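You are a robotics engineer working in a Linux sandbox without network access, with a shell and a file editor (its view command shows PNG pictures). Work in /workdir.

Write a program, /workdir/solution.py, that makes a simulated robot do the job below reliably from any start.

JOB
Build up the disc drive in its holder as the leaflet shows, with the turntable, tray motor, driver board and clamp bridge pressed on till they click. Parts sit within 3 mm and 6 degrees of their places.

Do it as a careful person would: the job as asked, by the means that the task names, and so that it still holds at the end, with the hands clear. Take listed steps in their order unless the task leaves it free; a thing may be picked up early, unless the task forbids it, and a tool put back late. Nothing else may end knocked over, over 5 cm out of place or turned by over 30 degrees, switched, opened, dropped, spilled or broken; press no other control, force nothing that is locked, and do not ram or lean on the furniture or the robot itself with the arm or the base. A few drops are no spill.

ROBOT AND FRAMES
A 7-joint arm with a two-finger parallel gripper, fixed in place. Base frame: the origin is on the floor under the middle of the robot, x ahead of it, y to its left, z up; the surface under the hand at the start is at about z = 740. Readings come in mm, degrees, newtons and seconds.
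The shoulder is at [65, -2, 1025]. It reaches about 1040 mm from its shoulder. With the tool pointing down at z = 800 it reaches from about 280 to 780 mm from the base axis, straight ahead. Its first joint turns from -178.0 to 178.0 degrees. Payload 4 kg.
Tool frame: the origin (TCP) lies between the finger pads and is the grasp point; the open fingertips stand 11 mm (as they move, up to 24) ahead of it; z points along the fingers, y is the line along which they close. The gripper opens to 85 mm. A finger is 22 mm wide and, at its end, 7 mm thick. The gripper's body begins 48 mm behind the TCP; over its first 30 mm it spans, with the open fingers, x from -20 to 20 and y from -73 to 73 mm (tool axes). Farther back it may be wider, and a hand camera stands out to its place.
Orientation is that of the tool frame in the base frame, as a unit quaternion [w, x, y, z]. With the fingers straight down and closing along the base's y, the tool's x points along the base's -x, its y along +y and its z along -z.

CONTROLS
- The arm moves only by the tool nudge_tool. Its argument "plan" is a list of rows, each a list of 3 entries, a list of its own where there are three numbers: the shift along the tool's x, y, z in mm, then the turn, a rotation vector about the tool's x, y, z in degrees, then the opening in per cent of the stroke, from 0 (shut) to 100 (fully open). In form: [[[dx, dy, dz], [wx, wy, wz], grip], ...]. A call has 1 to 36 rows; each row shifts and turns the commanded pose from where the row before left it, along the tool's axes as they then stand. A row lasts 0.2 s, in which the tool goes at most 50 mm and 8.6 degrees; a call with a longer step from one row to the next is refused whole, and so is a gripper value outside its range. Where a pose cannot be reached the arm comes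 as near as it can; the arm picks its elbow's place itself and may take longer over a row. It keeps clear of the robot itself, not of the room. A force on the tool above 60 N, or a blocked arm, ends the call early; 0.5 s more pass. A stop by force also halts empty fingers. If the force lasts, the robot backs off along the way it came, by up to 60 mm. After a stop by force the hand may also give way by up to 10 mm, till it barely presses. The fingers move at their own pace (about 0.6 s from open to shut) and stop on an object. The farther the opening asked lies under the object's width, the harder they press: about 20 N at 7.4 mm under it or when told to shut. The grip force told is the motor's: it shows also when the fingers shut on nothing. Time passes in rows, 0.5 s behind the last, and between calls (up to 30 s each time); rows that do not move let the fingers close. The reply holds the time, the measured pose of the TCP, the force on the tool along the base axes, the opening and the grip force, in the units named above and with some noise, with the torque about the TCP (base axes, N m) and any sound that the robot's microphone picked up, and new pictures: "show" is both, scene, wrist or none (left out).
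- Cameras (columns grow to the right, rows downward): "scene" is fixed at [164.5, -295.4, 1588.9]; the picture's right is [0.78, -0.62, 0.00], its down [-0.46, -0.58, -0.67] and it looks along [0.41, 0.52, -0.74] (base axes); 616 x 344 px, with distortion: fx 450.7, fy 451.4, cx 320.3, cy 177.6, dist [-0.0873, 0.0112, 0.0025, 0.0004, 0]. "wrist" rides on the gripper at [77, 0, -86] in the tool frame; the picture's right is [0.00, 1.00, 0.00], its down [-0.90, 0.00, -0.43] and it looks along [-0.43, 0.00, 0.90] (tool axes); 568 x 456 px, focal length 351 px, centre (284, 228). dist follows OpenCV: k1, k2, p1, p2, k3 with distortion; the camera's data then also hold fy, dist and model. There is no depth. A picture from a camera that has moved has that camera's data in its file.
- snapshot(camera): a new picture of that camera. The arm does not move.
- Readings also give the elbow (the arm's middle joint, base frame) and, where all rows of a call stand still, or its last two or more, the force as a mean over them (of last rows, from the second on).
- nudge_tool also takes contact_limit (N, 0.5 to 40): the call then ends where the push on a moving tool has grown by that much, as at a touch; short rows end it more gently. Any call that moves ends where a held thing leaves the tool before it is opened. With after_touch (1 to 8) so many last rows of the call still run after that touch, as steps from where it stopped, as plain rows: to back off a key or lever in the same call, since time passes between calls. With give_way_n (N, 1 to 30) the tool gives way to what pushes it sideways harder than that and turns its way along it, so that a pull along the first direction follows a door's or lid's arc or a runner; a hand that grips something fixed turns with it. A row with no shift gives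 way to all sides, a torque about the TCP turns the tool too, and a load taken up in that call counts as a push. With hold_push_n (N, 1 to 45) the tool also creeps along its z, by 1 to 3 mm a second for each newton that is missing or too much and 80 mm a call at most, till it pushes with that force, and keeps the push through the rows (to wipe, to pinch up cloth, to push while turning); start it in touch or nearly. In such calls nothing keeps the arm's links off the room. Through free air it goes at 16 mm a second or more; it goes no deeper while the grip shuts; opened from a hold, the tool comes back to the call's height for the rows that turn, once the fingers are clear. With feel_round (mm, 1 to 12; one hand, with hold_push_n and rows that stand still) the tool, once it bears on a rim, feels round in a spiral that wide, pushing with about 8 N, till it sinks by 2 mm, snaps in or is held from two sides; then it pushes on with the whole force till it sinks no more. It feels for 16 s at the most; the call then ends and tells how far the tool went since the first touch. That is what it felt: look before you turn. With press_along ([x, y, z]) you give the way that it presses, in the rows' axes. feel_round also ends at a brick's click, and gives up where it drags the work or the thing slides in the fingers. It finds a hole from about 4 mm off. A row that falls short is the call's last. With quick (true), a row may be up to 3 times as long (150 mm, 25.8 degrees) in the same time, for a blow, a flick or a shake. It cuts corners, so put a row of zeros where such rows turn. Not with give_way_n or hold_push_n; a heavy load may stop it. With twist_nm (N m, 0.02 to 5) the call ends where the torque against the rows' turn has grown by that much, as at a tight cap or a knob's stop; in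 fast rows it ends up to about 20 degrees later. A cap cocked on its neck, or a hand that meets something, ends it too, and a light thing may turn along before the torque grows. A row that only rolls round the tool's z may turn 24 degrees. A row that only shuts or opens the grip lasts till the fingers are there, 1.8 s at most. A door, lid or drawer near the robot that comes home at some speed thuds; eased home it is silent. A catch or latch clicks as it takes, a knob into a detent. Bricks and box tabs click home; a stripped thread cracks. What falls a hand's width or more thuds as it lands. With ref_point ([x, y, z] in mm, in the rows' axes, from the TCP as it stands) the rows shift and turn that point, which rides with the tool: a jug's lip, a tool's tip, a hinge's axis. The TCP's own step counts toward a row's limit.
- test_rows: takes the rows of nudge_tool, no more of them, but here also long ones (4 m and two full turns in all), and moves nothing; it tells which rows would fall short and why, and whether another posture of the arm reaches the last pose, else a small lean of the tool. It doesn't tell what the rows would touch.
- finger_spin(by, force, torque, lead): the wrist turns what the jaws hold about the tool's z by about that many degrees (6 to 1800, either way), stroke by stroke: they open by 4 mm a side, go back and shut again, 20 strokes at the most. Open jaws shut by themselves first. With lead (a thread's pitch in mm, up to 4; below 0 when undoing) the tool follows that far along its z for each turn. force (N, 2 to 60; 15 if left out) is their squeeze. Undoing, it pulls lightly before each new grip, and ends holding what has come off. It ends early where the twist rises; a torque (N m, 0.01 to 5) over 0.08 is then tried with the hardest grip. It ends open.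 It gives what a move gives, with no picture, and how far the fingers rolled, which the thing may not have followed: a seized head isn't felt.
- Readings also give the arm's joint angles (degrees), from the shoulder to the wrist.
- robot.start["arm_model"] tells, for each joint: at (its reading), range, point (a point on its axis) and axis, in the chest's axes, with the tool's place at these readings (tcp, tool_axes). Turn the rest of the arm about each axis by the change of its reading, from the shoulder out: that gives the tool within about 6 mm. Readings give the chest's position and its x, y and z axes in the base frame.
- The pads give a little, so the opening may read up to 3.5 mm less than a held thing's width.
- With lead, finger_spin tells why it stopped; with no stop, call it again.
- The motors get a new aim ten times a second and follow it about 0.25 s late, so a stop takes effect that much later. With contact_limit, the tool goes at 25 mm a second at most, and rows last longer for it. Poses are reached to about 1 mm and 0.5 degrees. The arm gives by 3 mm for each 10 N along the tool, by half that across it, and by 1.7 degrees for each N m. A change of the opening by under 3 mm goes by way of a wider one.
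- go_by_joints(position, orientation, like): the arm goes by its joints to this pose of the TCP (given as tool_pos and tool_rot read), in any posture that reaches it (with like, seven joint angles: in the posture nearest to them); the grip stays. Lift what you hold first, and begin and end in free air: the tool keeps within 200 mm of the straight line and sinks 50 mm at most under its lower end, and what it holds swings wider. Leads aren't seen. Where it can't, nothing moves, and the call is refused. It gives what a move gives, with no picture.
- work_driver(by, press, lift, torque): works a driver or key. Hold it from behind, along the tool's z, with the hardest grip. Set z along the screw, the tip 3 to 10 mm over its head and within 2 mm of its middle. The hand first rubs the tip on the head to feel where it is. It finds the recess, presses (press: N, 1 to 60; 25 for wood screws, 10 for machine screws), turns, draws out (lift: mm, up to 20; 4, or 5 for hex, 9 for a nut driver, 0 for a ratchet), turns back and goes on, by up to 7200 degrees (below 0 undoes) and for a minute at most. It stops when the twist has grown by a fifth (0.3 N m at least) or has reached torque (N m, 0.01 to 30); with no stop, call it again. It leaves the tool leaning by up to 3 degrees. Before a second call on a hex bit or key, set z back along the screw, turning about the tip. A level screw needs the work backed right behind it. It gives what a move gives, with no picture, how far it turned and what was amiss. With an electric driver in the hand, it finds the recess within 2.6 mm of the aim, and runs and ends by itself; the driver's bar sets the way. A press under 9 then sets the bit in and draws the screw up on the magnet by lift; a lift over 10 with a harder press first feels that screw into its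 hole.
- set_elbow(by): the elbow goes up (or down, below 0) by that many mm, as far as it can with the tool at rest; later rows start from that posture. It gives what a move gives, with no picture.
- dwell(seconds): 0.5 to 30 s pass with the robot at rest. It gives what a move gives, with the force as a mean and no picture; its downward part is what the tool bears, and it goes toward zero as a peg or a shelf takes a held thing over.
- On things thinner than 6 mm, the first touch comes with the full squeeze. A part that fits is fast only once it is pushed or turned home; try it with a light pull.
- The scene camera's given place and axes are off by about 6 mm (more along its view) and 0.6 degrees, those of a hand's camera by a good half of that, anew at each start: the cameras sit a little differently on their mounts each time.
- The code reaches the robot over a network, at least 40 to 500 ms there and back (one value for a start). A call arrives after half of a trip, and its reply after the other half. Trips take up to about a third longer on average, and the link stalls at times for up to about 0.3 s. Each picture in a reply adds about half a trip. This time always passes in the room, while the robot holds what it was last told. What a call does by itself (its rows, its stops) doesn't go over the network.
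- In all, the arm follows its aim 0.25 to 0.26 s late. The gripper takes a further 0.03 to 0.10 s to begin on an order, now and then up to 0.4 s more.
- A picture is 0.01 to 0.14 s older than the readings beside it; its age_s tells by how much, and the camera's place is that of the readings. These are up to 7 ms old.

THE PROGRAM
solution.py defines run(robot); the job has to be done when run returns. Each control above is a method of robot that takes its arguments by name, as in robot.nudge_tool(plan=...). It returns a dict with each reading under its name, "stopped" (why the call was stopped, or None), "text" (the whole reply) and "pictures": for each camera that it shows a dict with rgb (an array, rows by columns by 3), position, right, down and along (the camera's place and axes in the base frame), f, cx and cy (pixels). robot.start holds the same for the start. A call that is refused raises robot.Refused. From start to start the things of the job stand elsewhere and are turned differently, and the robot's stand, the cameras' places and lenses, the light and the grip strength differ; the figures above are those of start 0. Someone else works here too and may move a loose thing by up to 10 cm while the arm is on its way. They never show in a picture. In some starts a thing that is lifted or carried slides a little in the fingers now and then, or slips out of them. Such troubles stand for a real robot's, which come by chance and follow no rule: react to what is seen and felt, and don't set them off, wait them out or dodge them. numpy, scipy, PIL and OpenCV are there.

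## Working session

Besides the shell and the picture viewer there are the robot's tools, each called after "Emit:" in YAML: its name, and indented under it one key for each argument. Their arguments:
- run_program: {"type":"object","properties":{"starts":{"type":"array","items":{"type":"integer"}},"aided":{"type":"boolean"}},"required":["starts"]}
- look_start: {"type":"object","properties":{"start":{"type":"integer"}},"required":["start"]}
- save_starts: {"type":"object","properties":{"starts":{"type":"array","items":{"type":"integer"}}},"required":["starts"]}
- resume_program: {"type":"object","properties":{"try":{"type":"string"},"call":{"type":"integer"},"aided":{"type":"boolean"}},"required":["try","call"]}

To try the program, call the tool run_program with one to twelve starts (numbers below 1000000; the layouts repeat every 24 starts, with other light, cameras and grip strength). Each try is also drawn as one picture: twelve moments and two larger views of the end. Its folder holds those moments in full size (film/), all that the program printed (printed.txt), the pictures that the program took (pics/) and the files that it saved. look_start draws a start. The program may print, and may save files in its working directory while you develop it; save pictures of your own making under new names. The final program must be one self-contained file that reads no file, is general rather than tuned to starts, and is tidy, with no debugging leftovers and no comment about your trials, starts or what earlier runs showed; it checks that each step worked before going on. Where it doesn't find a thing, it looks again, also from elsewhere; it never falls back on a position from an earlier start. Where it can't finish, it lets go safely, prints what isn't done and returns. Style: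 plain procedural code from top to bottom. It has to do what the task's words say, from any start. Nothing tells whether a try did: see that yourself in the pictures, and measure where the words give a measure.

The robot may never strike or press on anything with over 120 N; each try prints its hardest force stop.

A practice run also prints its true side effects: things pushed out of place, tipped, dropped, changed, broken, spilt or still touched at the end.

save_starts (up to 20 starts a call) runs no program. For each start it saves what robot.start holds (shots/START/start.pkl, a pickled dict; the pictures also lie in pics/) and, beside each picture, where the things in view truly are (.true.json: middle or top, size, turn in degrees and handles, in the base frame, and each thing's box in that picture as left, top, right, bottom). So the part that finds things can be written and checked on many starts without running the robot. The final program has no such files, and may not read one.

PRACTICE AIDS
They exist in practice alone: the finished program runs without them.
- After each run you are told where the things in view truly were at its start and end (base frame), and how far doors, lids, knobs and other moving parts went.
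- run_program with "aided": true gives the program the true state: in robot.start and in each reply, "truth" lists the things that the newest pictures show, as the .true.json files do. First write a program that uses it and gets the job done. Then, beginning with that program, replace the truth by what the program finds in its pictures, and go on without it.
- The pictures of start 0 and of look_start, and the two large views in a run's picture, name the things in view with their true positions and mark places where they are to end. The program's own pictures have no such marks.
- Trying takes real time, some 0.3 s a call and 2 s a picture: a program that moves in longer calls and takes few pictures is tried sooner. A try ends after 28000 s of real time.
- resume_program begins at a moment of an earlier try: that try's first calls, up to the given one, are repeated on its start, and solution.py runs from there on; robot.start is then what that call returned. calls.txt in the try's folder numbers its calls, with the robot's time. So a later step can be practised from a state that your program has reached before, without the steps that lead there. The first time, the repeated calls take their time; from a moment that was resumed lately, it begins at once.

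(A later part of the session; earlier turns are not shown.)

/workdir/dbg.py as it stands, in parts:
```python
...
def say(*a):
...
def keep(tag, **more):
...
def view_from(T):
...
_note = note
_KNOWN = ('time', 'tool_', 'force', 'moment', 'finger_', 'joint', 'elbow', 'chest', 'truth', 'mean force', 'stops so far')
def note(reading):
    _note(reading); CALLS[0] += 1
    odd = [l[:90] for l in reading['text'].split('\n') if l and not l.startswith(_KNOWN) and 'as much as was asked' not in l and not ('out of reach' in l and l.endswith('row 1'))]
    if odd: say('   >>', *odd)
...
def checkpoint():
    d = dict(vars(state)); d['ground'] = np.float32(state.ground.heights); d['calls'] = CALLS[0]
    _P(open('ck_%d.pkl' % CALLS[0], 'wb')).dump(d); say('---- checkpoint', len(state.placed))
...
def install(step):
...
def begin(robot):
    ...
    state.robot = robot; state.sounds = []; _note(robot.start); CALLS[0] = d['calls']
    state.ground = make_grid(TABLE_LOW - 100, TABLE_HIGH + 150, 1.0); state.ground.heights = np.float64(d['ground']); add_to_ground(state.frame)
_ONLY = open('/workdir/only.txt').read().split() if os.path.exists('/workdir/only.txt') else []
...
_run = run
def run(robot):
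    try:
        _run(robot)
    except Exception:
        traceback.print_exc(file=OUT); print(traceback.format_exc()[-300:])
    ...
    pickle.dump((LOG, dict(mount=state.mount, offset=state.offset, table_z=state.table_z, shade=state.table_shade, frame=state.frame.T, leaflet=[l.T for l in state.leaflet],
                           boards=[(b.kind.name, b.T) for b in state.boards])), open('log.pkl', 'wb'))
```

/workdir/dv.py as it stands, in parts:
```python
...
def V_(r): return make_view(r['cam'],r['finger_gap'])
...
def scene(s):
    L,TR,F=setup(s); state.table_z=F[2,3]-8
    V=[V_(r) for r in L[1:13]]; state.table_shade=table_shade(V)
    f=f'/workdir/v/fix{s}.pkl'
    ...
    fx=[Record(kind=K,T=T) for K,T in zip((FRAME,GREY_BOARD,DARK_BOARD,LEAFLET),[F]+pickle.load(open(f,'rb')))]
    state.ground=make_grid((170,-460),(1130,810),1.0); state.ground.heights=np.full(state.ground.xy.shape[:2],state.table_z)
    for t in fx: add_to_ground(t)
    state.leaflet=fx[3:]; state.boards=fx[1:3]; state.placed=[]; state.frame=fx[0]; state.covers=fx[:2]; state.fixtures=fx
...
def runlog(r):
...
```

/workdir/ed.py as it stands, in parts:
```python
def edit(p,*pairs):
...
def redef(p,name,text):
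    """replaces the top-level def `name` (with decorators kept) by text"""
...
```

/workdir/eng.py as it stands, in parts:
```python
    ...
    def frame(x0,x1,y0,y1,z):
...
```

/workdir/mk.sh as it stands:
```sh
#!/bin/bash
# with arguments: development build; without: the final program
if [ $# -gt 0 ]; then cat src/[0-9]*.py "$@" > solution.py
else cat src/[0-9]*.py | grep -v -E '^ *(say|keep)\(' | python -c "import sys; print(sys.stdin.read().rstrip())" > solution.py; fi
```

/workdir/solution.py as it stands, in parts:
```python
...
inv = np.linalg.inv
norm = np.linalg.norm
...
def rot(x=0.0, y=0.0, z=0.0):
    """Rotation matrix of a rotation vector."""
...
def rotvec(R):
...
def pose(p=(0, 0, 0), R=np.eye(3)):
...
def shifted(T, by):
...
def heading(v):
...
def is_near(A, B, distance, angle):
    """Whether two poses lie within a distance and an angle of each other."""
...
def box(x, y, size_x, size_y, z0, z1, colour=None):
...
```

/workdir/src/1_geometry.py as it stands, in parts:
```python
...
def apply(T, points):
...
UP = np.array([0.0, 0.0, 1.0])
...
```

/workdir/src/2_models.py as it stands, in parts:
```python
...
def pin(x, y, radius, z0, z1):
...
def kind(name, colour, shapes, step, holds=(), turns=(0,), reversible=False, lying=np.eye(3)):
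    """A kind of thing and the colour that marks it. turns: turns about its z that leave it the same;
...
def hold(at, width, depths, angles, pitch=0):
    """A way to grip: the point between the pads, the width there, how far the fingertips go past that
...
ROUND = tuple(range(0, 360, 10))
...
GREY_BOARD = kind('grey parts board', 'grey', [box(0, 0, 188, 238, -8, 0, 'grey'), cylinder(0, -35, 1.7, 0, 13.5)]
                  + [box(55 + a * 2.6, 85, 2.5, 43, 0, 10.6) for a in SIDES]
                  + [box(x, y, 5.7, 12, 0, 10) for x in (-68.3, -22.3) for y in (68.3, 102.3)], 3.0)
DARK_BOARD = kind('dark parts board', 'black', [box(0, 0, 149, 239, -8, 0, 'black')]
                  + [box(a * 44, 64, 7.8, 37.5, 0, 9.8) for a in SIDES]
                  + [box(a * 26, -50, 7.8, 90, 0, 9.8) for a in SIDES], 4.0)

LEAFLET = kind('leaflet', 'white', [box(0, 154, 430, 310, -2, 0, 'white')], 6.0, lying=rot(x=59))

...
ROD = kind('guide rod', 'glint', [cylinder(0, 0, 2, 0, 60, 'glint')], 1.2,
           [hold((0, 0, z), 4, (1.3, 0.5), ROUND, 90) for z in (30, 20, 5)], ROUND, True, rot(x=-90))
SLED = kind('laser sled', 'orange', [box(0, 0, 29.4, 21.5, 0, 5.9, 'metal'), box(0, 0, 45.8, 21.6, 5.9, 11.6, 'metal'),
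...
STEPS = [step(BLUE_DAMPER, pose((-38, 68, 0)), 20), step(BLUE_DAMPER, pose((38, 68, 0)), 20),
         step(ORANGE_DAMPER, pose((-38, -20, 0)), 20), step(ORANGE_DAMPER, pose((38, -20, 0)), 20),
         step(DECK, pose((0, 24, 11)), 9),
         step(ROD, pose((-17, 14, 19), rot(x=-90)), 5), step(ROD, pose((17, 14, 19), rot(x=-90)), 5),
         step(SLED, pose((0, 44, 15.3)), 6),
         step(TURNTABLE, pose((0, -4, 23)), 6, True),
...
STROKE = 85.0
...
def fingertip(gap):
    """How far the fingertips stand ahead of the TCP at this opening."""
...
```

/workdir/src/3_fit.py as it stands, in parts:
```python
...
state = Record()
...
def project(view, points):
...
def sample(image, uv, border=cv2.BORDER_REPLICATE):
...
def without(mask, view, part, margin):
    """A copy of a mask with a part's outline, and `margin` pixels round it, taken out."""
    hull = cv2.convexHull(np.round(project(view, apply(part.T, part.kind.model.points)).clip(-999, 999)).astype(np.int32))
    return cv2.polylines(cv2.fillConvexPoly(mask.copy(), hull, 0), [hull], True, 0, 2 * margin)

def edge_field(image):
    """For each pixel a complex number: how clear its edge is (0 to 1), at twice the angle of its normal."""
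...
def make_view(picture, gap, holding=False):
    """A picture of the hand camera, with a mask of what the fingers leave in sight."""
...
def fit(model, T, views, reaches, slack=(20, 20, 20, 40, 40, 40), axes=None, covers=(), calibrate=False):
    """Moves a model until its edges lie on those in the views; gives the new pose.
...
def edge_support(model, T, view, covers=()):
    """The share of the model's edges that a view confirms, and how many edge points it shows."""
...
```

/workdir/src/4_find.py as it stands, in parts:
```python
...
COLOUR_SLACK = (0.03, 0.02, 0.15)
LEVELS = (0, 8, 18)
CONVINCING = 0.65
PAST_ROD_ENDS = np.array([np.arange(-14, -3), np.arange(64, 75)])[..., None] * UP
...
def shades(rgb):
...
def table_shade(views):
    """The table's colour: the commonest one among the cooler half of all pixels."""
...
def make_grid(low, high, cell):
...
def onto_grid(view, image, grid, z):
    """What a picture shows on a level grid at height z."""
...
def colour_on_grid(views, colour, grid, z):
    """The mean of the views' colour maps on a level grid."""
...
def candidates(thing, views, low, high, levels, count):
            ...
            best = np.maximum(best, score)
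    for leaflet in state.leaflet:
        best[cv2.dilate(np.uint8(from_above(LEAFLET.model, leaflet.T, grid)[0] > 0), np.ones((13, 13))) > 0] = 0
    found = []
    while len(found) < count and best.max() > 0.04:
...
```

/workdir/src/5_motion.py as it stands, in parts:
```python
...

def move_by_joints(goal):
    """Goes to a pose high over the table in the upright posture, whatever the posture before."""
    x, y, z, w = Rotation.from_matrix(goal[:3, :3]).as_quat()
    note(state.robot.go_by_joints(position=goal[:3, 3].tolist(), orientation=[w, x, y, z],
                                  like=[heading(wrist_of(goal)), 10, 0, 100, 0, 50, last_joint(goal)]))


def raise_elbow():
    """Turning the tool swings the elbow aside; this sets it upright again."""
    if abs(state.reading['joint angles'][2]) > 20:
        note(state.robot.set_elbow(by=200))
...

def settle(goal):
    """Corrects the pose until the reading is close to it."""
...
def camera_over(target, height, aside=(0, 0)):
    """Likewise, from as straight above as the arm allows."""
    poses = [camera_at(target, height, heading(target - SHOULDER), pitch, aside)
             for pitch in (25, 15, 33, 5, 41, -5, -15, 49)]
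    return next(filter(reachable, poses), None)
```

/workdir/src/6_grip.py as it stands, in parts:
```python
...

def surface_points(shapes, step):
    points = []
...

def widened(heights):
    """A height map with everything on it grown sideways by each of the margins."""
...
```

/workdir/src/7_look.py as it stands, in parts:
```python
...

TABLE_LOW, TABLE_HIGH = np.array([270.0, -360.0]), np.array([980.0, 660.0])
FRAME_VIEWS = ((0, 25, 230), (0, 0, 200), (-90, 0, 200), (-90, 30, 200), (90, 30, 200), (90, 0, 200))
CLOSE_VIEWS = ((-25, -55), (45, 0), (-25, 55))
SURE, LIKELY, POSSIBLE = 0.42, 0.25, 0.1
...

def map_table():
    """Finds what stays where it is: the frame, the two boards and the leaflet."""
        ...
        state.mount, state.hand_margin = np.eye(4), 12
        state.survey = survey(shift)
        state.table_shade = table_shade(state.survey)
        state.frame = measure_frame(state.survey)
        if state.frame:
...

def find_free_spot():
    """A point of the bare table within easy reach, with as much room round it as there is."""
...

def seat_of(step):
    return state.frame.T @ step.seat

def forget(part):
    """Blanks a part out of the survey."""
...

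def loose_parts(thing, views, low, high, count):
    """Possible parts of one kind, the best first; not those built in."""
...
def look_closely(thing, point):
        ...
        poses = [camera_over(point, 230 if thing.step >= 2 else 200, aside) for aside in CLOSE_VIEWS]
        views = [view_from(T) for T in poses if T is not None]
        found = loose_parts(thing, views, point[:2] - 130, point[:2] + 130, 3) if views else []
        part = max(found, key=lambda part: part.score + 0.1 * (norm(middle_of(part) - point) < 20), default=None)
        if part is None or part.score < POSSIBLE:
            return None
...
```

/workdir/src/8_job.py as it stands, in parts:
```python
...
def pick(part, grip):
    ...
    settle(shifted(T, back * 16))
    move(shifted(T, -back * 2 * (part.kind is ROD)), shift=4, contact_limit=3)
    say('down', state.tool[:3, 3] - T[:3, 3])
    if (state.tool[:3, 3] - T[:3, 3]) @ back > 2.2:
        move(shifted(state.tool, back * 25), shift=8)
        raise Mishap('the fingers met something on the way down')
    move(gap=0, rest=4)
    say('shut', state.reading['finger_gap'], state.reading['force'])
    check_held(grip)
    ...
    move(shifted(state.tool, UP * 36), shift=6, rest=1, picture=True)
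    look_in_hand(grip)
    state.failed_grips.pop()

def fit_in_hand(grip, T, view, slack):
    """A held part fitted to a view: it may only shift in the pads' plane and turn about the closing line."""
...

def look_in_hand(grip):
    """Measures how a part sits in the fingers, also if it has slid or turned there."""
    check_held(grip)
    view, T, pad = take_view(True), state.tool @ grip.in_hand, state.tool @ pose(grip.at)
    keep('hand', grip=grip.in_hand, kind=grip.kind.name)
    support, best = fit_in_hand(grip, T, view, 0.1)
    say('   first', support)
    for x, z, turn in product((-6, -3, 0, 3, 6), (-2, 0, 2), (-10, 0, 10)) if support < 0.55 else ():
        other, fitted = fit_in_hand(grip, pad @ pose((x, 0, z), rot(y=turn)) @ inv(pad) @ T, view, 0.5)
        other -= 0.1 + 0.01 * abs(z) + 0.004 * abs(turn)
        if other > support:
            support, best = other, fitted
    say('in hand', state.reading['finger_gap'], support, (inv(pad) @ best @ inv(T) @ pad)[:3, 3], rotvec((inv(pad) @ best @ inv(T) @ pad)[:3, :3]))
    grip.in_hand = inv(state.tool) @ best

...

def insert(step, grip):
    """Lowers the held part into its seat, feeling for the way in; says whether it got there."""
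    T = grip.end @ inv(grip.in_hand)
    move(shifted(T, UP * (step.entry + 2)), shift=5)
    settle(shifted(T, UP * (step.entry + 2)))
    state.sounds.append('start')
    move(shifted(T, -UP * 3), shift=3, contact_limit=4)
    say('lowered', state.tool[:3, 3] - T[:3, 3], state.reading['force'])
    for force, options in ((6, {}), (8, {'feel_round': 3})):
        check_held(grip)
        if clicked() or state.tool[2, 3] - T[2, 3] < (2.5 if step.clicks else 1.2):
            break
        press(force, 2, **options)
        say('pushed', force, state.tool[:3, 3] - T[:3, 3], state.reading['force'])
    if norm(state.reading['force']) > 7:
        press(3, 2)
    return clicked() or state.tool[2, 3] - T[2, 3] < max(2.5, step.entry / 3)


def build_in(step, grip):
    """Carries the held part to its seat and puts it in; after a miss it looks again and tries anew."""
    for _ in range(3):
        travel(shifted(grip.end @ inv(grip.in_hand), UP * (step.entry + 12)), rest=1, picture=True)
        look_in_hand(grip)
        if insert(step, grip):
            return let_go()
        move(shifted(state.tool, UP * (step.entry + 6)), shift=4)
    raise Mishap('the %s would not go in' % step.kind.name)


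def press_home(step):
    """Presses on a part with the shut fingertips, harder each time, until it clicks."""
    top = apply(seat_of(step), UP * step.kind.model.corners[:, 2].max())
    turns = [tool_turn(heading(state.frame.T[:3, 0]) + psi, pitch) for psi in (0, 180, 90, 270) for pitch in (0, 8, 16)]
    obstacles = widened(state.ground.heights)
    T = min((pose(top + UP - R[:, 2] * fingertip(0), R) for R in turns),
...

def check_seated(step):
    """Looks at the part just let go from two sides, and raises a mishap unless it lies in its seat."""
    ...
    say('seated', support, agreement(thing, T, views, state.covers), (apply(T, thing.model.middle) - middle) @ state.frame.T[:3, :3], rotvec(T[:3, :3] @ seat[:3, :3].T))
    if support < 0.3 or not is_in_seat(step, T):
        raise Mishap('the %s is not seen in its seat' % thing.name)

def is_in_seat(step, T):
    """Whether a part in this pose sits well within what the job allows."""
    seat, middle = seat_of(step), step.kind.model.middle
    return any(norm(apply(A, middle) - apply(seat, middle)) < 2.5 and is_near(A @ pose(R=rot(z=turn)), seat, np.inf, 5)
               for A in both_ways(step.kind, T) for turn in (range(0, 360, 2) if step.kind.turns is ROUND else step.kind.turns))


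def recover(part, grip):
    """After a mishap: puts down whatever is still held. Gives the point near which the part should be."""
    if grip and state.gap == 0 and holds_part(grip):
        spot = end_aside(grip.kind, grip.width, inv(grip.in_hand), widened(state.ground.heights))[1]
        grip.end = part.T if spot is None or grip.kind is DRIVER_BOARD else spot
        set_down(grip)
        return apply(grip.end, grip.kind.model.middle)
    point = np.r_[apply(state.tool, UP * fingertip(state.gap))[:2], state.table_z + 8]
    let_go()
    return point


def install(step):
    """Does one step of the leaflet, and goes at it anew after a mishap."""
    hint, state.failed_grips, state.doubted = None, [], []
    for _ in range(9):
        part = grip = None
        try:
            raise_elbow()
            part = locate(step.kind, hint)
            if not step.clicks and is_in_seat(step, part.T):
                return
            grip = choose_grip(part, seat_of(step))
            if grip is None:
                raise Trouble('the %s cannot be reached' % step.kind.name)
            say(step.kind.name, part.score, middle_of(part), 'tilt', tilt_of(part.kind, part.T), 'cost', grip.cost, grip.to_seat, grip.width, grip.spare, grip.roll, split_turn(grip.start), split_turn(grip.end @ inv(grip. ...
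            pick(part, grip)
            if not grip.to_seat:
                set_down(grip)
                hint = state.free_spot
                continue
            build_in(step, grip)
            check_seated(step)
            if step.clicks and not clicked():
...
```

View /workdir/v/a.png

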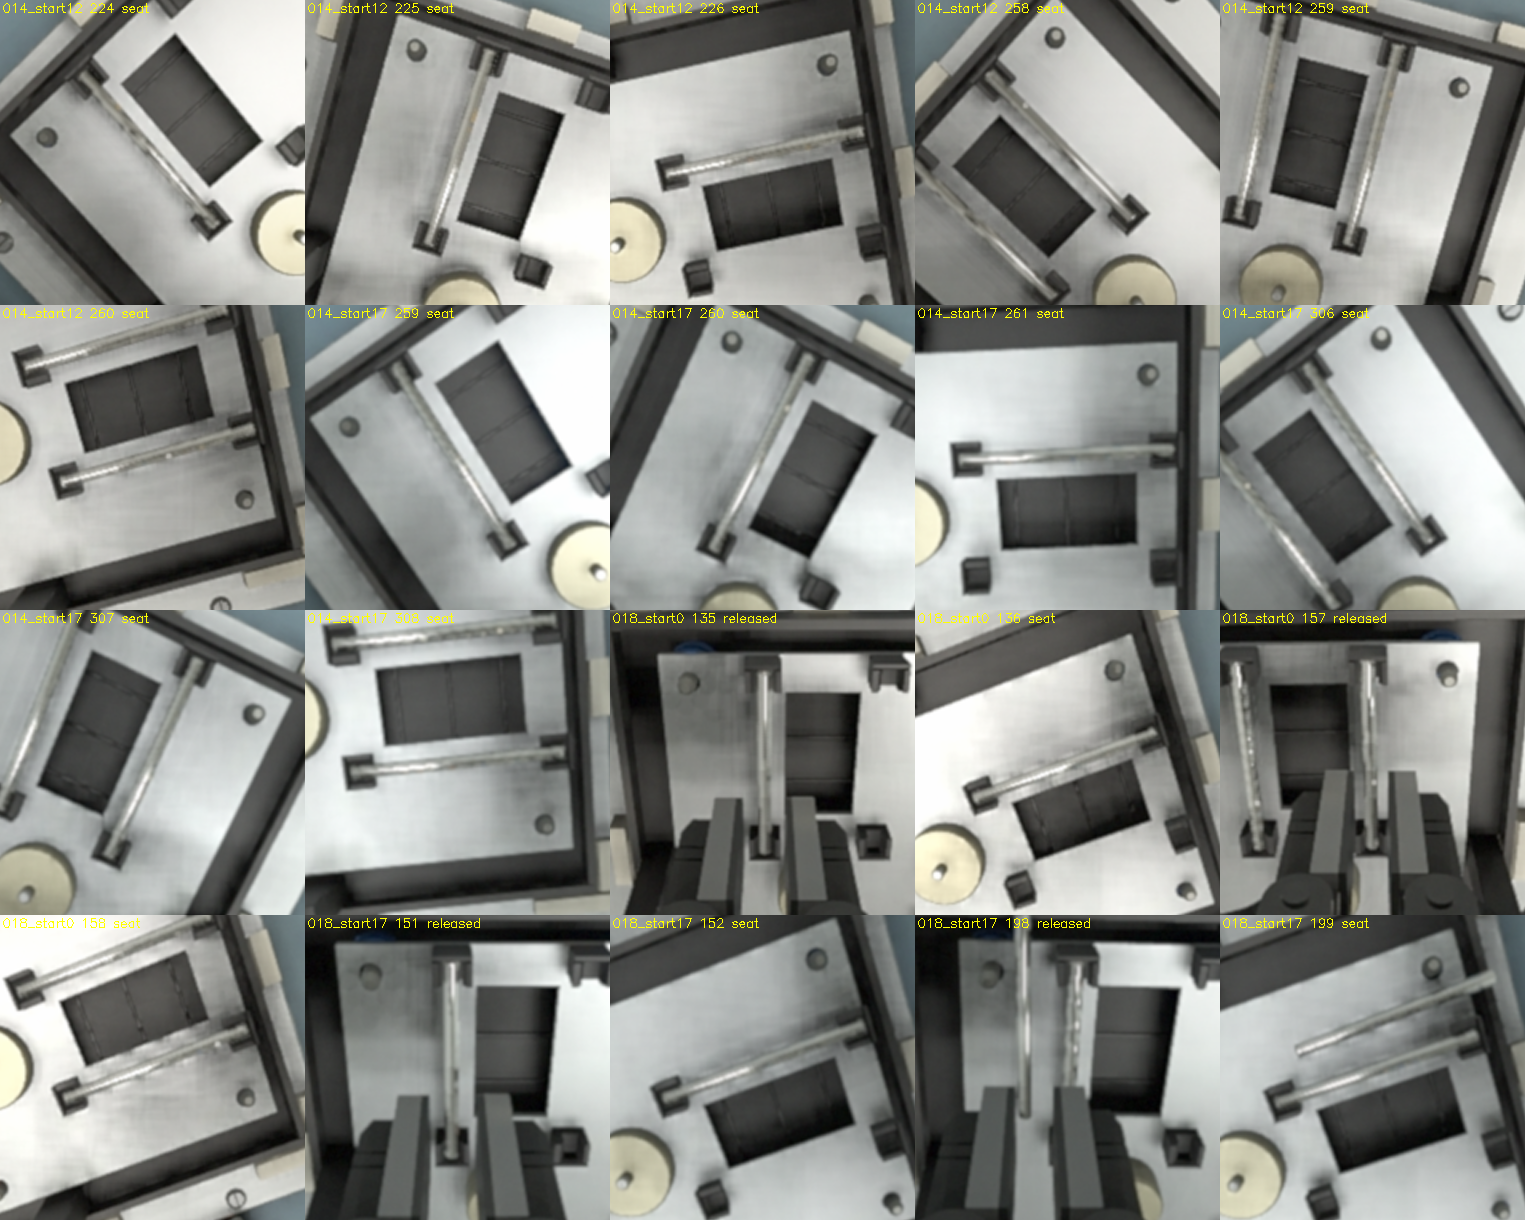

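```bash
cd /workdir; export OMP_NUM_THREADS=1 OPENBLAS_NUM_THREADS=1; cat > t20.py <<'E'
from dv import *
import glob
def ends_shine(seat, view):
    """How much lighter than their black blocks the two ends of a rod show in its seat; the lesser of the two."""
    o=[]
    for ends in ((2, 3, 4), (56, 57, 58)):
        across = np.arange(-4.5, 4.6, 0.5)
        points = np.array([[apply(seat, (x, 0, s)) + 1.8 * UP for s in ends] for x in across])
        light = shades(sample(view.image, project(view, points)))[..., 2].mean(1)
        o.append(light[7:12].max() - max(light[:5].min(), light[-5:].min()))
    return o
for r in sorted(glob.glob('runs/01[2-9]*')):
    r=r[5:]
    try: L=runlog(r)
    except Exception as e: continue
    for e in L:
        if e.get('kind') in('guide rod','motor deck') and e['tag'] in('released','seat'):
            v=make_view(e['cam'],e['finger_gap'])
            print(r,e['call'],e['kind'],e['tag'],*[np.array(ends_shine(seat_of(s),v)) for s in STEPS[5:7]])
E
python t20.py
```

```text
014_start12 191 motor deck seat [0.32 0.27] [0.46 0.3 ]
014_start12 192 motor deck seat [0.17 0.27] [0.51 0.19]
014_start12 193 motor deck seat [0.5  0.01] [ 0.17 -0.32]
014_start12 224 guide rod seat [1.17 1.38] [0.33 0.29]
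014_start12 225 guide rod seat [1.56 1.38] [0.22 0.2 ]
014_start12 226 guide rod seat [1.72 1.46] [ 0.25 -0.18]
014_start12 258 guide rod seat [1.45 1.55] [1.38 1.35]
014_start12 259 guide rod seat [1.65 1.54] [1.69 1.6 ]
014_start12 260 guide rod seat [1.85 1.61] [1.79 1.9 ]
014_start17 227 motor deck seat [0.24 0.28] [0.44 0.21]
014_start17 228 motor deck seat [0.35 0.28] [0.38 0.21]
014_start17 229 motor deck seat [0.58 0.21] [0.17 0.01]
014_start17 259 guide rod seat [0.98 1.21] [0.25 0.19]
014_start17 260 guide rod seat [1.5  1.48] [0.05 0.17]
014_start17 261 guide rod seat [1.65 1.61] [ 0.02 -0.09]
014_start17 306 guide rod seat [1.33 1.25] [1.13 1.23]
014_start17 307 guide rod seat [1.58 1.6 ] [1.44 1.49]
014_start17 308 guide rod seat [1.35 1.56] [1.41 1.73]
018_start0 115 motor deck released [-0.    0.05] [0.46 0.33]
018_start0 116 motor deck seat [0.31 0.4 ] [0.55 0.51]
018_start0 135 guide rod released [1.32 1.57] [0.11 0.3 ]
018_start0 136 guide rod seat [1.32 1.66] [ 0.24 -0.17]
018_start0 157 guide rod released [1.08 1.79] [1.13 1.62]
018_start0 158 guide rod seat [1.03 1.54] [1.39 1.66]
018_start12 136 motor deck released [-0.04 -0.58] [-0.02 -0.36]
018_start12 137 motor deck seat [-0.12 -0.33] [0.19 0.03]
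018_start17 132 motor deck released [-0.04 -0.35] [-0.22 -0.23]
018_start17 133 motor deck seat [0.06 0.07] [ 0.27 -0.07]
018_start17 151 guide rod released [0.62 1.59] [-0.61  0.29]
018_start17 152 guide rod seat [1.23 1.41] [-0.13 -0.22]
018_start17 198 guide rod released [-0.34  1.46] [-0.2   0.89]
018_start17 199 guide rod seat [0.88 1.26] [0.48 0.18]
```

```bash
cd /workdir; cp -r src old/src_018; cat > /tmp/e.py <<'E'
import sys; sys.path.insert(0,'/workdir')
from ed import *
# ---- models
edit('src/2_models.py',
 "LEAFLET = kind('leaflet', 'white', [box(0, 154, 430, 310, -2, 0, 'white')], 6.0, lying=rot(x=59))",
 "LEAFLET = kind('leaflet', 'white', [box(0, 156, 440, 316, -2, 3, 'white')], 6.0, lying=rot(x=59))",
 "[hold((0, 0, z), 4, (1.3, 0.5), ROUND, 90) for z in (30, 20, 5)]", "[hold((0, 0, z), 4, (1.3, 0.5), (0, 180), 90) for z in (30, 20, 10)]")
s=open('/workdir/src/6_grip.py').read()
i,j=s.index('def surface_points'),s.index('def widened')
block=s[i:j]; open('/workdir/src/6_grip.py','w').write(s[:i]+s[j:])
m=open('/workdir/src/2_models.py').read().rstrip('\n')
open('/workdir/src/2_models.py','w').write(m+'\n\n\n'+block)
# ---- fit
edit('src/3_fit.py', ".clip(-999, 999)", ".clip(-9999, 9999)")
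# ---- find
edit('src/4_find.py',
"""    for leaflet in state.leaflet:
        best[cv2.dilate(np.uint8(from_above(LEAFLET.model, leaflet.T, grid)[0] > 0), np.ones((13, 13))) > 0] = 0
""","""    best[on_grid(state.ground, state.ground.tall, grid.xy) > state.table_z + 25] = 0
""")
redef('src/4_find.py','add_to_ground','''
def bare_ground():
    """A height map of the empty table. `tall` is to hold what the travelling hand must keep away from."""
    ground = make_grid(TABLE_LOW - 100, TABLE_HIGH + 150, 1.0)
    ground.heights = ground.tall = np.full(ground.xy.shape[:2], state.table_z)
    return ground


def add_to_ground(thing):
    """Enters a thing that stays where it is into the height map."""
    ground = state.ground
    ground.heights = np.maximum(ground.heights, from_above(thing.kind.model, thing.T, ground)[0])
    ground.least, ground.most = cv2.erode(ground.heights, np.ones((4, 4))), cv2.dilate(ground.heights, np.ones((4, 4)))
''')
edit('src/4_find.py',"LEVELS = (0, 8, 18)\n","TABLE_LOW, TABLE_HIGH = np.array([270.0, -360.0]), np.array([980.0, 660.0])\nLEVELS = (0, 8, 18)\n")
edit('src/7_look.py',"TABLE_LOW, TABLE_HIGH = np.array([270.0, -360.0]), np.array([980.0, 660.0])\n","")
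# ---- motion
redef('src/5_motion.py','move_by_joints','''
def move_by_joints(goal):
    """Goes to a pose high over the table in the upright posture, whatever the posture before."""
    x, y, z, w = Rotation.from_matrix(goal[:3, :3]).as_quat()
    try:
        note(state.robot.go_by_joints(position=goal[:3, 3].tolist(), orientation=[w, x, y, z],
                                      like=[heading(wrist_of(goal)), 10, 0, 100, 0, 50, last_joint(goal)]))
    except state.robot.Refused:
        travel(goal)
''')
redef('src/5_motion.py','travel','''
def drawn_in(T, radius):
    """A pose brought to within a radius of the robot's axis."""
    return shifted(T, T[:3, 3] * [1, 1, 0] * min(radius / norm(T[:2, 3]) - 1, 0))


def grazes(T):
    """How many points of the open hand come close to the leaflet or a wall."""
    points = apply(T, hand_points(STROKE, STROKE))
    return np.sum(points[:, 2] < on_grid(state.ground, state.ground.tall, points))


def route_to(goal):
    """The way across at the travelling height; it keeps nearer to the robot where something tall is in the way."""
    start, end = at_travel_height(state.tool), at_travel_height(goal)
    routes = [[start, drawn_in(start, radius), drawn_in(end, radius), end] for radius in (2000, 720, 640, 560)]
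    return min(routes, key=lambda route: sum(grazes(T) for a, b in zip(route, route[1:])
                                             for T in poses_between(a, b, ROW_SHIFT)[:-1]))


def travel(goal, **options):
    """Up to the travelling height, across, and down to a pose."""
    for _ in range(3):
        arrived = move(*route_to(goal), goal, **options)
        if arrived or state.reading['stopped']:
            break
        raise_elbow()
    if not arrived:
        raise Mishap('the arm was stopped on its way')
''')
s=open('/workdir/src/5_motion.py').read()
i,j=s.index('def move_by_joints'),s.index('def raise_elbow'); block=s[i:j]; s=s[:i]+s[j:]
k=s.index('def settle'); open('/workdir/src/5_motion.py','w').write(s[:k]+block+s[k:])
edit('src/5_motion.py',"    return next(filter(reachable, poses), None)","    return next((T for T in poses if reachable(T) and not grazes(T)), None)",
 '"""Likewise, from as straight above as the arm allows."""','"""Likewise, from as straight above as the arm and the room allow; None if they do not."""')
# ---- look
redef('src/7_look.py','survey','''
def survey_poses(shift):
    """Poses from which the hand camera sees the whole table, row by row."""
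    points = [(x - shift, y - shift, state.table_z) for row, x in enumerate((400, 530, 660, 780))
              for y in (-180, -25, 130, 285, 440)[::(-1) ** row]]
    return [T for T in (camera_over(np.array(point), 320) for point in points) if T is not None]


def survey(shift):
    views = []
    for T in survey_poses(shift):
        raise_elbow()
        views.append(view_from(T))
    return views
''')
redef('src/7_look.py','map_table','''
def find_walls():
    """The cells of the height map that lie beyond the table, as far as it was seen: there may be a wall."""
    grid = make_grid(TABLE_LOW - 100, TABLE_HIGH + 150, 4.0)
    bare = np.uint8(colour_on_grid(state.survey, 'table', grid, state.table_z) > 0.5)
    bare = cv2.morphologyEx(bare, cv2.MORPH_OPEN, np.ones((4, 4)))
    corners = np.vstack([grid.xy[bare > 0], [(0, -500), (0, 500)]]) - state.ground.low
    room = cv2.fillConvexPoly(np.zeros(state.ground.heights.shape, np.uint8), cv2.convexHull(np.int32(corners)), 1)
    return cv2.dilate(room, np.ones((41, 41))) == 0


def find_free_spot():
    """A point of the bare table within easy reach, with as much room round it as there is."""
    grid = make_grid(TABLE_LOW, TABLE_HIGH, 4.0)
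    bare = np.uint8(colour_on_grid(state.survey, 'table', grid, state.table_z) > 0.5)
    room = grid.cell * cv2.distanceTransform(np.pad(bare, 1), cv2.DIST_L2, 5)[1:-1, 1:-1]
    off_best_reach = np.maximum(abs(norm(grid.xy - SHOULDER[:2], axis=2) - 430) - 50, 0)
    merit = np.minimum(room, 90) - 0.5 * off_best_reach - 0.02 * abs(grid.xy[..., 1] - state.frame.T[1, 3])
    return np.r_[grid.xy[np.unravel_index(merit.argmax(), merit.shape)], state.table_z]


def forget(thing):
    """Blanks a thing out of the survey."""
    for view in state.survey:
        blank_out(view, thing)


def map_ground():
    """Makes the height map from the survey: walls, leaflet, boards, and the frame with what is built in."""
    ground = state.ground = bare_ground()
    state.leaflet = find_leaflet(state.survey, TABLE_LOW, TABLE_HIGH + 70)
    ground.heights = ground.heights + 1000 * find_walls()
    for leaflet in state.leaflet:
        add_to_ground(leaflet)
        forget(leaflet)
    ground.tall = cv2.dilate(ground.heights, np.ones((21, 21)))
    state.boards = []
    for thing in (GREY_BOARD, DARK_BOARD):
        board = find_fixture(thing, state.survey, TABLE_LOW, TABLE_HIGH, [state.frame] + state.boards)
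        if board.score > 0.15:
            state.boards.append(board)
    for thing in [state.frame] + state.boards + state.placed:
        add_to_ground(thing)
    state.covers = [state.frame] + [board for board in state.boards if board.kind is GREY_BOARD] + state.placed
    state.free_spot = find_free_spot()


def map_table():
    """Finds the frame and all that stands round it."""
    state.ground = bare_ground()
    move_by_joints(survey_poses(0)[0])
    for shift in (0, 40):
        state.mount, state.hand_margin = np.eye(4), 12
        state.survey = survey(shift)
        state.table_shade = table_shade(state.survey)
        state.frame = measure_frame(state.survey)
        if state.frame:
            state.table_z, state.hand_margin = state.frame.T[2, 3] - 8, 4
            return map_ground()
    raise Trouble('the drive frame was not found')
''')
s=open('/workdir/src/7_look.py').read()
i=s.rindex('def find_free_spot'); j=s.index('def seat_of'); s=s[:i]+s[j:]
i=s.rindex('def forget'); j=s.index('def loose_parts'); s=s[:i]+s[j:]
open('/workdir/src/7_look.py','w').write(s)
edit('src/7_look.py',
"""        views = [view_from(T) for T in poses if T is not None]
""","""        views = [view_from(T) for T in poses if T is not None]
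        for view, leaflet in product(views, state.leaflet):
            blank_out(view, leaflet)
""",
"""            state.survey = survey(shift)
        for guess""","""            state.survey = survey(shift)
            map_ground()
        for guess""")
edit('src/3_fit.py','def edge_field(','''def blank_out(view, thing):
    """Takes a thing out of all that is read from a view."""
    view.clear = without(view.clear, view, thing, 4)
    view.edges, view.maps = view.edges * view.clear, {}


def edge_field(''')
# ---- job
redef('src/8_job.py','fit_in_hand','')
redef('src/8_job.py','look_in_hand','''
def look_in_hand(grip):
    """Measures how a part sits in the fingers. One that has slid there must be gripped anew."""
    check_held(grip)
    model, view, pad = grip.kind.model, take_view(True), state.tool @ pose(grip.at)
    keep('hand', grip=grip.in_hand, kind=grip.kind.name)
    slack = (0.05 if grip.kind is ROD else 0.7, 0.3, 0.1, 0.3 + abs(grip.roll), 0.3, 0.5)
    T = fit(model, state.tool @ grip.in_hand, [view], (4, 3, 2, 1.5), slack, pad)
    support = edge_support(model, T, view)[0]
    say('in hand', state.reading['finger_gap'], support, (inv(pad) @ T @ inv(state.tool @ grip.in_hand) @ pad)[:3, 3])
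    if support < 0.4:
        raise Mishap('the %s has slid in the fingers' % grip.kind.name)
    grip.in_hand = inv(state.tool) @ T
''')
edit('src/8_job.py',
"""    move(shifted(T, -back * 2 * (part.kind is ROD)), shift=4, contact_limit=3)
    say('down', state.tool[:3, 3] - T[:3, 3])
""","""    touched = not move(shifted(T, -back * 2 * (part.kind is ROD)), shift=4, contact_limit=3)
    say('down', touched, state.tool[:3, 3] - T[:3, 3])
""",
"""    move(gap=0, rest=4)
    say('shut'""","""    if touched and part.kind is ROD:
        press(2.5, 1)
    move(gap=0, rest=4)
    say('shut'""")
redef('src/8_job.py','insert','''
def insert(step, grip):
    """Lowers the held part into its seat, feeling for the way in; gives how far it stays over the seat."""
    T = grip.end @ inv(grip.in_hand)
    move(shifted(T, UP * (step.entry + 2)), shift=5)
    settle(shifted(T, UP * (step.entry + 2)))
    state.sounds.append('start')
    move(shifted(T, -UP * 3), shift=3, contact_limit=4)
    say('lowered', state.tool[:3, 3] - T[:3, 3], state.reading['force'])
    for force, options in ((6, {}), (8, {'feel_round': 3})):
        check_held(grip)
        if clicked() or state.tool[2, 3] - T[2, 3] < (2.5 if step.clicks else 1.2):
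            break
        press(force, 2, **options)
        say('pushed', force, state.tool[:3, 3] - T[:3, 3], state.reading['force'])
    if norm(state.reading['force']) > 7:
        press(3, 2)
    return 0.0 if clicked() else state.tool[2, 3] - T[2, 3]
''')
redef('src/8_job.py','build_in','''
def build_in(step, grip):
    """Carries the held part to its seat, puts it in and lets go; gives how far it stayed over the seat.

    After a miss it tries anew. A part that is stuck on its pin is not pulled: the frame would come with it.
    """
    for _ in range(3):
        travel(shifted(grip.end @ inv(grip.in_hand), UP * (step.entry + 12)), rest=1, picture=True)
        look_in_hand(grip)
        left = insert(step, grip)
        if left < max(2.5 if step.clicks else 1.7, step.entry - 4):
            let_go()
            return left
        move(shifted(state.tool, UP * (step.entry + 6)), shift=4)
    raise Mishap('the %s would not go in' % step.kind.name)
''')
redef('src/8_job.py','press_home','''
def press_home(step, left=0.0):
    """Presses on a part with the fingertips, harder each time, until it clicks or is down. They straddle a pin."""
    seat, gap = seat_of(step), 6 * (step.entry > 12)
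    top = np.r_[apply(seat, step.kind.holds[0].at)[:2], apply(seat, step.kind.model.corners)[:, 2].max()]
    turns = [tool_turn(heading(state.frame.T[:3, 0]) + psi, pitch) for psi in (0, 180, 90, 270) for pitch in (0, 8, 16)]
    obstacles = widened(state.ground.heights)
    T = min((pose(top + UP - R[:, 2] * fingertip(gap), R) for R in turns),
            key=lambda T: stance_cost(T, obstacles, gap, 0, np.inf) + 5 * norm(T[:2, 2]))
    travel(shifted(T, UP * (left + 20)), gap=gap, rest=3)
    move(shifted(T, UP * (left + 6)), shift=5)
    settle(shifted(T, UP * (left + 6)))
    state.sounds.append('start')
    for force in (5, 10, 20):
        move(shifted(T, -UP * 18), shift=2, contact_limit=force)
        say('pressed', force, state.tool[:3, 3] - T[:3, 3])
        if clicked() if step.clicks else state.tool[2, 3] < T[2, 3]:
            break
    move(shifted(T, UP * 30), shift=6, rest=1, picture=True)
''')
redef('src/8_job.py','is_in_seat','')
redef('src/8_job.py','check_seated','''
def is_in_seat(step, T):
    """Whether a part in this pose sits well within what the job allows."""
    thing, seat = step.kind, seat_of(step)
    off = apply(T, thing.model.middle) - apply(seat, thing.model.middle)
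    turns = range(0, 360, 2) if thing.turns is ROUND else thing.turns
    return norm(off * [1, 1, 0.7]) < 2.5 and any(is_near(A @ pose(R=rot(z=turn)), seat, np.inf, 5)
                                                 for A in both_ways(thing, T) for turn in turns)


def rod_ends_show(seat, views):
    """Whether a bright rod's end shows in each of the two black blocks of a seat."""
    across = np.arange(-4.5, 4.6, 0.5)
    for end in ((2, 3, 4), (56, 57, 58)):
        points = apply(seat, [[(x, 0, z) for z in end] for x in across]) + 1.8 * UP
        lights = [shades(sample(view.image, project(view, points)))[..., 2].mean(1) for view in views]
        if all(light[7:12].max() - max(light[:5].min(), light[-5:].min()) < 0.7 for light in lights):
            return False
    return True


def looks_seated(step):
    """Looks at the part just let go from two sides, and says whether it lies in its seat."""
    thing, seat = step.kind, seat_of(step)
    middle, views = apply(seat, thing.model.middle), [take_view()]
    keep('released', kind=thing.name, T=seat)
    psi = split_turn(state.tool)[0]
    poses = [camera_at(middle, 170, psi + side, pitch) for pitch in (8, 20, -8) for side in (70, -70)]
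    views.append(view_from(min(poses, key=lambda T: (grazes(T), not reachable(T), abs(last_joint(T)) > 100))))
    keep('seat', kind=thing.name, T=seat)
    if thing is ROD:
        say('seated', rod_ends_show(seat, views))
        return rod_ends_show(seat, views)
    T = fit(thing.model, seat, views, (5, 4, 3, 2, 1.5), (2, 2, 2, 1, 1, 2), covers=state.covers)
    support = np.mean([edge_support(thing.model, T, view, state.covers)[0] for view in views])
    say('seated', support, agreement(thing, T, views, state.covers), (apply(T, thing.model.middle) - middle) @ state.frame.T[:3, :3], rotvec(T[:3, :3] @ seat[:3, :3].T))
    return support > 0.4 and is_in_seat(step, T)


def make_sure(step, left):
    """Checks a part that has been put in, and presses it home if it stands high or has not clicked."""
    seated = looks_seated(step)
    if (step.clicks and not clicked()) if seated else left > 1.7:
        press_home(step, left)
        seated = looks_seated(step)
    if not seated:
        raise Mishap('the %s is not seen in its seat' % step.kind.name)
    if step.clicks and not clicked():
        raise Mishap('the %s did not click' % step.kind.name)
''')
edit('src/8_job.py',
"""            build_in(step, grip)
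            check_seated(step)
            if step.clicks and not clicked():
                press_home(step)
                if not clicked():
                    raise Mishap('the %s did not click' % step.kind.name)
            return
""","""            return make_sure(step, build_in(step, grip))
""")
redef('src/8_job.py','run','''
def steps_left():
    return STEPS[len(state.placed):]


def withdraw():
    """Lowers whatever is still held until it rests, lets go, and takes the hand clear."""
    if state.gap == 0 and state.reading['finger_gap'] > 1.5:
        move(shifted(state.tool, UP * (state.table_z - state.tool[2, 3])), shift=5, contact_limit=3)
        let_go()
    move(at_travel_height(state.tool))


def run(robot):
    try:
        begin(robot)
        for step in steps_left():
            state.sounds = []
            install(step)
            state.placed.append(Record(kind=step.kind, T=seat_of(step)))
            state.covers.append(state.placed[-1])
            add_to_ground(state.placed[-1])
            if state.sounds.count('snap') - state.sounds.count('pop') < step.clicks:
                secure_catches(STEPS[:len(state.placed)])
        print('The drive is built up.')
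    except (Trouble, Mishap, robot.Refused) as trouble:
        say('TROUBLE', trouble)
        print('Stopped, because %s. Not built in: %s.'
              % (trouble, ', '.join(step.kind.name for step in steps_left()) or 'nothing'))
    withdraw()
''')
edit('dbg.py',
"d['ground'] = np.float32(state.ground.heights);","d['ground'] = np.float32(state.ground.heights), np.float32(state.ground.tall);",
"state.ground = make_grid(TABLE_LOW - 100, TABLE_HIGH + 150, 1.0); state.ground.heights = np.float64(d['ground']);","state.ground = bare_ground(); state.ground.heights, state.ground.tall = np.float64(d['ground']);",
"        _run(robot)\n","        _run(robot); view_from(camera_over(state.frame.T[:3, 3], 230))\n",
"'mean force', 'stops so far')","'mean force')",
"if l and not l.startswith(_KNOWN)","if l and not l.startswith(_KNOWN) and not l.startswith('stops so far')",
"boards=[(b.kind.name, b.T) for b in state.boards])","tall=np.float16(state.ground.tall[::4, ::4]), boards=[(b.kind.name, b.T) for b in state.boards])")
edit('dv.py',"state.ground=make_grid((170,-460),(1130,810),1.0); state.ground.heights=np.full(state.ground.xy.shape[:2],state.table_z)","state.ground=bare_ground()",
 "    V=[V_(r) for r in L[1:13]]; state.table_shade=table_shade(V)","    V=[V_(r) for r in L[1:13]]; state.table_shade=table_shade(V); state.ground=bare_ground()")
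E
python /tmp/e.py; sh mk.sh dbg.py; python -m pyflakes solution.py 2>/dev/null | head; grep -n "^def " src/8_job.py src/7_look.py | cut -c1-80
cat > t21.py <<'E'
from dv import *
ims=[]
for r in ['018_start0','018_start1','018_start12','018_start17']:
    L=runlog(r); state.survey=[V_(e) for e in L[:20]]
    t=time.time(); map_ground(); print(r,time.time()-t,state.frame.T[:3,3],[b.score for b in state.boards],state.free_spot)
    g=make_grid(TABLE_LOW-100,TABLE_HIGH+150,2.0)
    im=sum(onto_grid(v,v.image*v.clear[...,None],g,740) for v in state.survey)/(sum(onto_grid(v,np.float32(v.clear),g,740) for v in state.survey)[...,None]+1e-3)
    im=np.uint8(im); tall=state.ground.tall[::2,::2]
    im[...,0]=np.where(tall>1500,255,np.where(tall>765,170,im[...,0])); ims.append(np.ascontiguousarray(im.transpose(1,0,2)[::-1,::-1]))
save('v/a.png',grid(ims,2))
E
export OMP_NUM_THREADS=1 OPENBLAS_NUM_THREADS=1; python t21.py
```

```text
src/8_job.py:3:def holds_part(grip):
src/8_job.py:7:def check_held(grip):
src/8_job.py:12:def let_go(spare=RELEASE_SPARE):
src/8_job.py:18:def pick(part, grip):
src/8_job.py:48:def look_in_hand(grip):
src/8_job.py:62:def set_down(grip):
src/8_job.py:72:def clicked():
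src/8_job.py:77:def insert(step, grip):
src/8_job.py:96:def build_in(step, grip):
src/8_job.py:112:def press_home(step, left=0.0):
src/8_job.py:132:def is_in_seat(step, T):
src/8_job.py:141:def rod_ends_show(seat, views):
src/8_job.py:152:def looks_seated(step):
src/8_job.py:170:def make_sure(step, left):
src/8_job.py:182:def recover(part, grip):
src/8_job.py:194:def install(step):
src/8_job.py:221:def secure_catches(done):
src/8_job.py:229:def begin(robot):
src/8_job.py:237:def steps_left():
src/8_job.py:241:def withdraw():
src/8_job.py:249:def run(robot):
src/7_look.py:8:def survey_poses(shift):
src/7_look.py:15:def survey(shift):
src/7_look.py:23:def measure_frame(views):
src/7_look.py:43:def find_walls():
src/7_look.py:53:def find_free_spot():
src/7_look.py:63:def forget(thing):
src/7_look.py:69:def map_ground():
src/7_look.py:89:def map_table():
src/7_look.py:104:def seat_of(step):
src/7_look.py:108:def loose_parts(thing, views, low, high, count):
src/7_look.py:114:def look_closely(thing, point):
src/7_look.py:133:def locate(thing, hint):
018_start0 4.826514482498169 [569.38 300.03 748.  ] [0.635789376013, 0.42947242354831433] [358. 268. 740.]
018_start1 4.804987907409668 [669.88 300.29 748.  ] [0.6751620998702413, 0.3109878448153526] [374. 300. 740.]
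018_start12 4.839971303939819 [569.9  150.39 748.  ] [0.6967097933894845, 0.26778129451758376] [358. 260. 740.]
018_start17 5.547017574310303 [569.62 250.06 748.  ] [0.6375659149268578, 0.44561203751557815] [366. 216. 740.]
```

View /workdir/v/a.png

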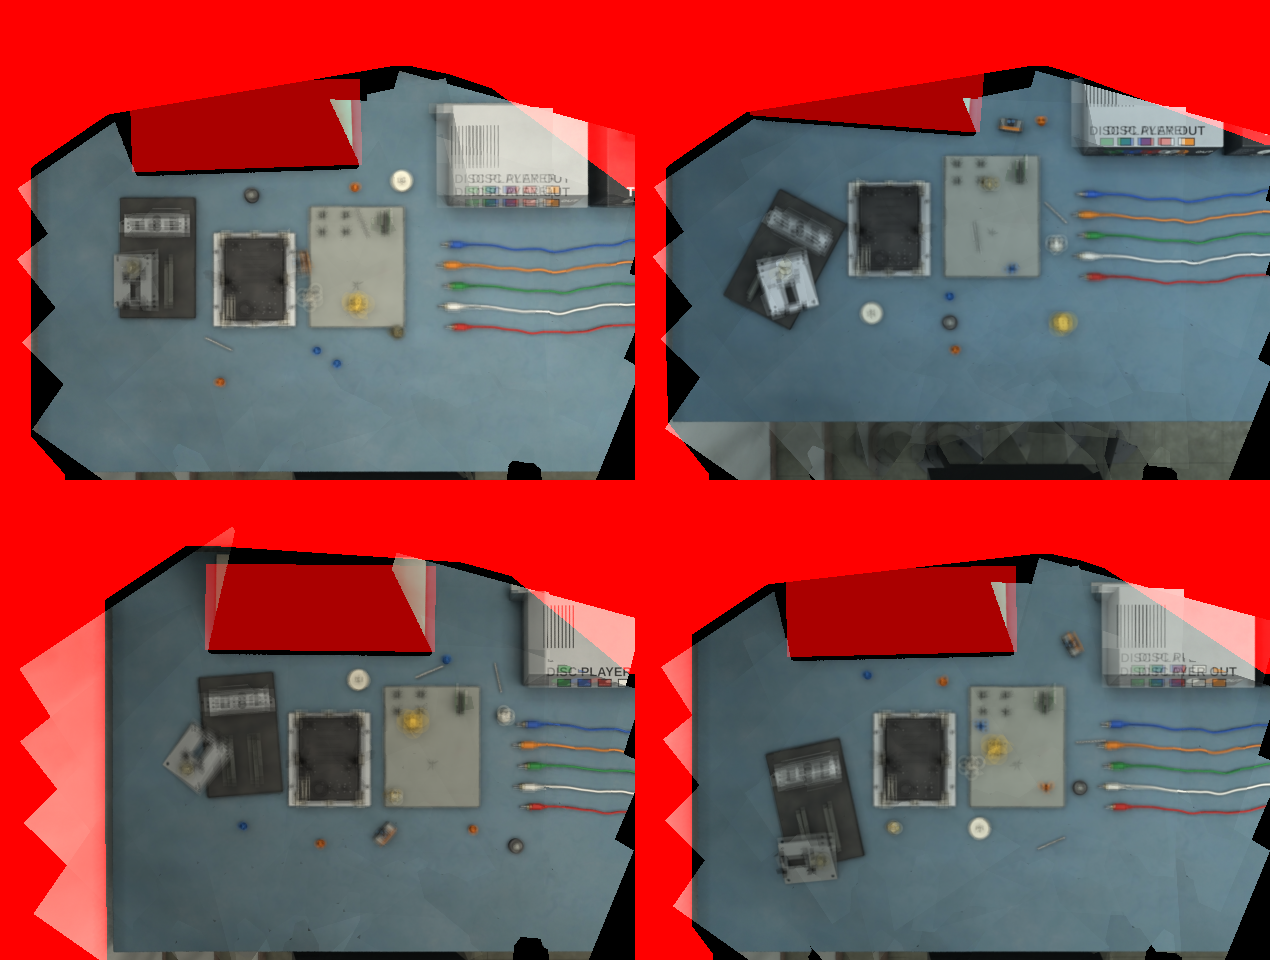

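```bash
cd /workdir; sh mk.sh dbg.py; cat only.txt
```

```text
(no output)
```

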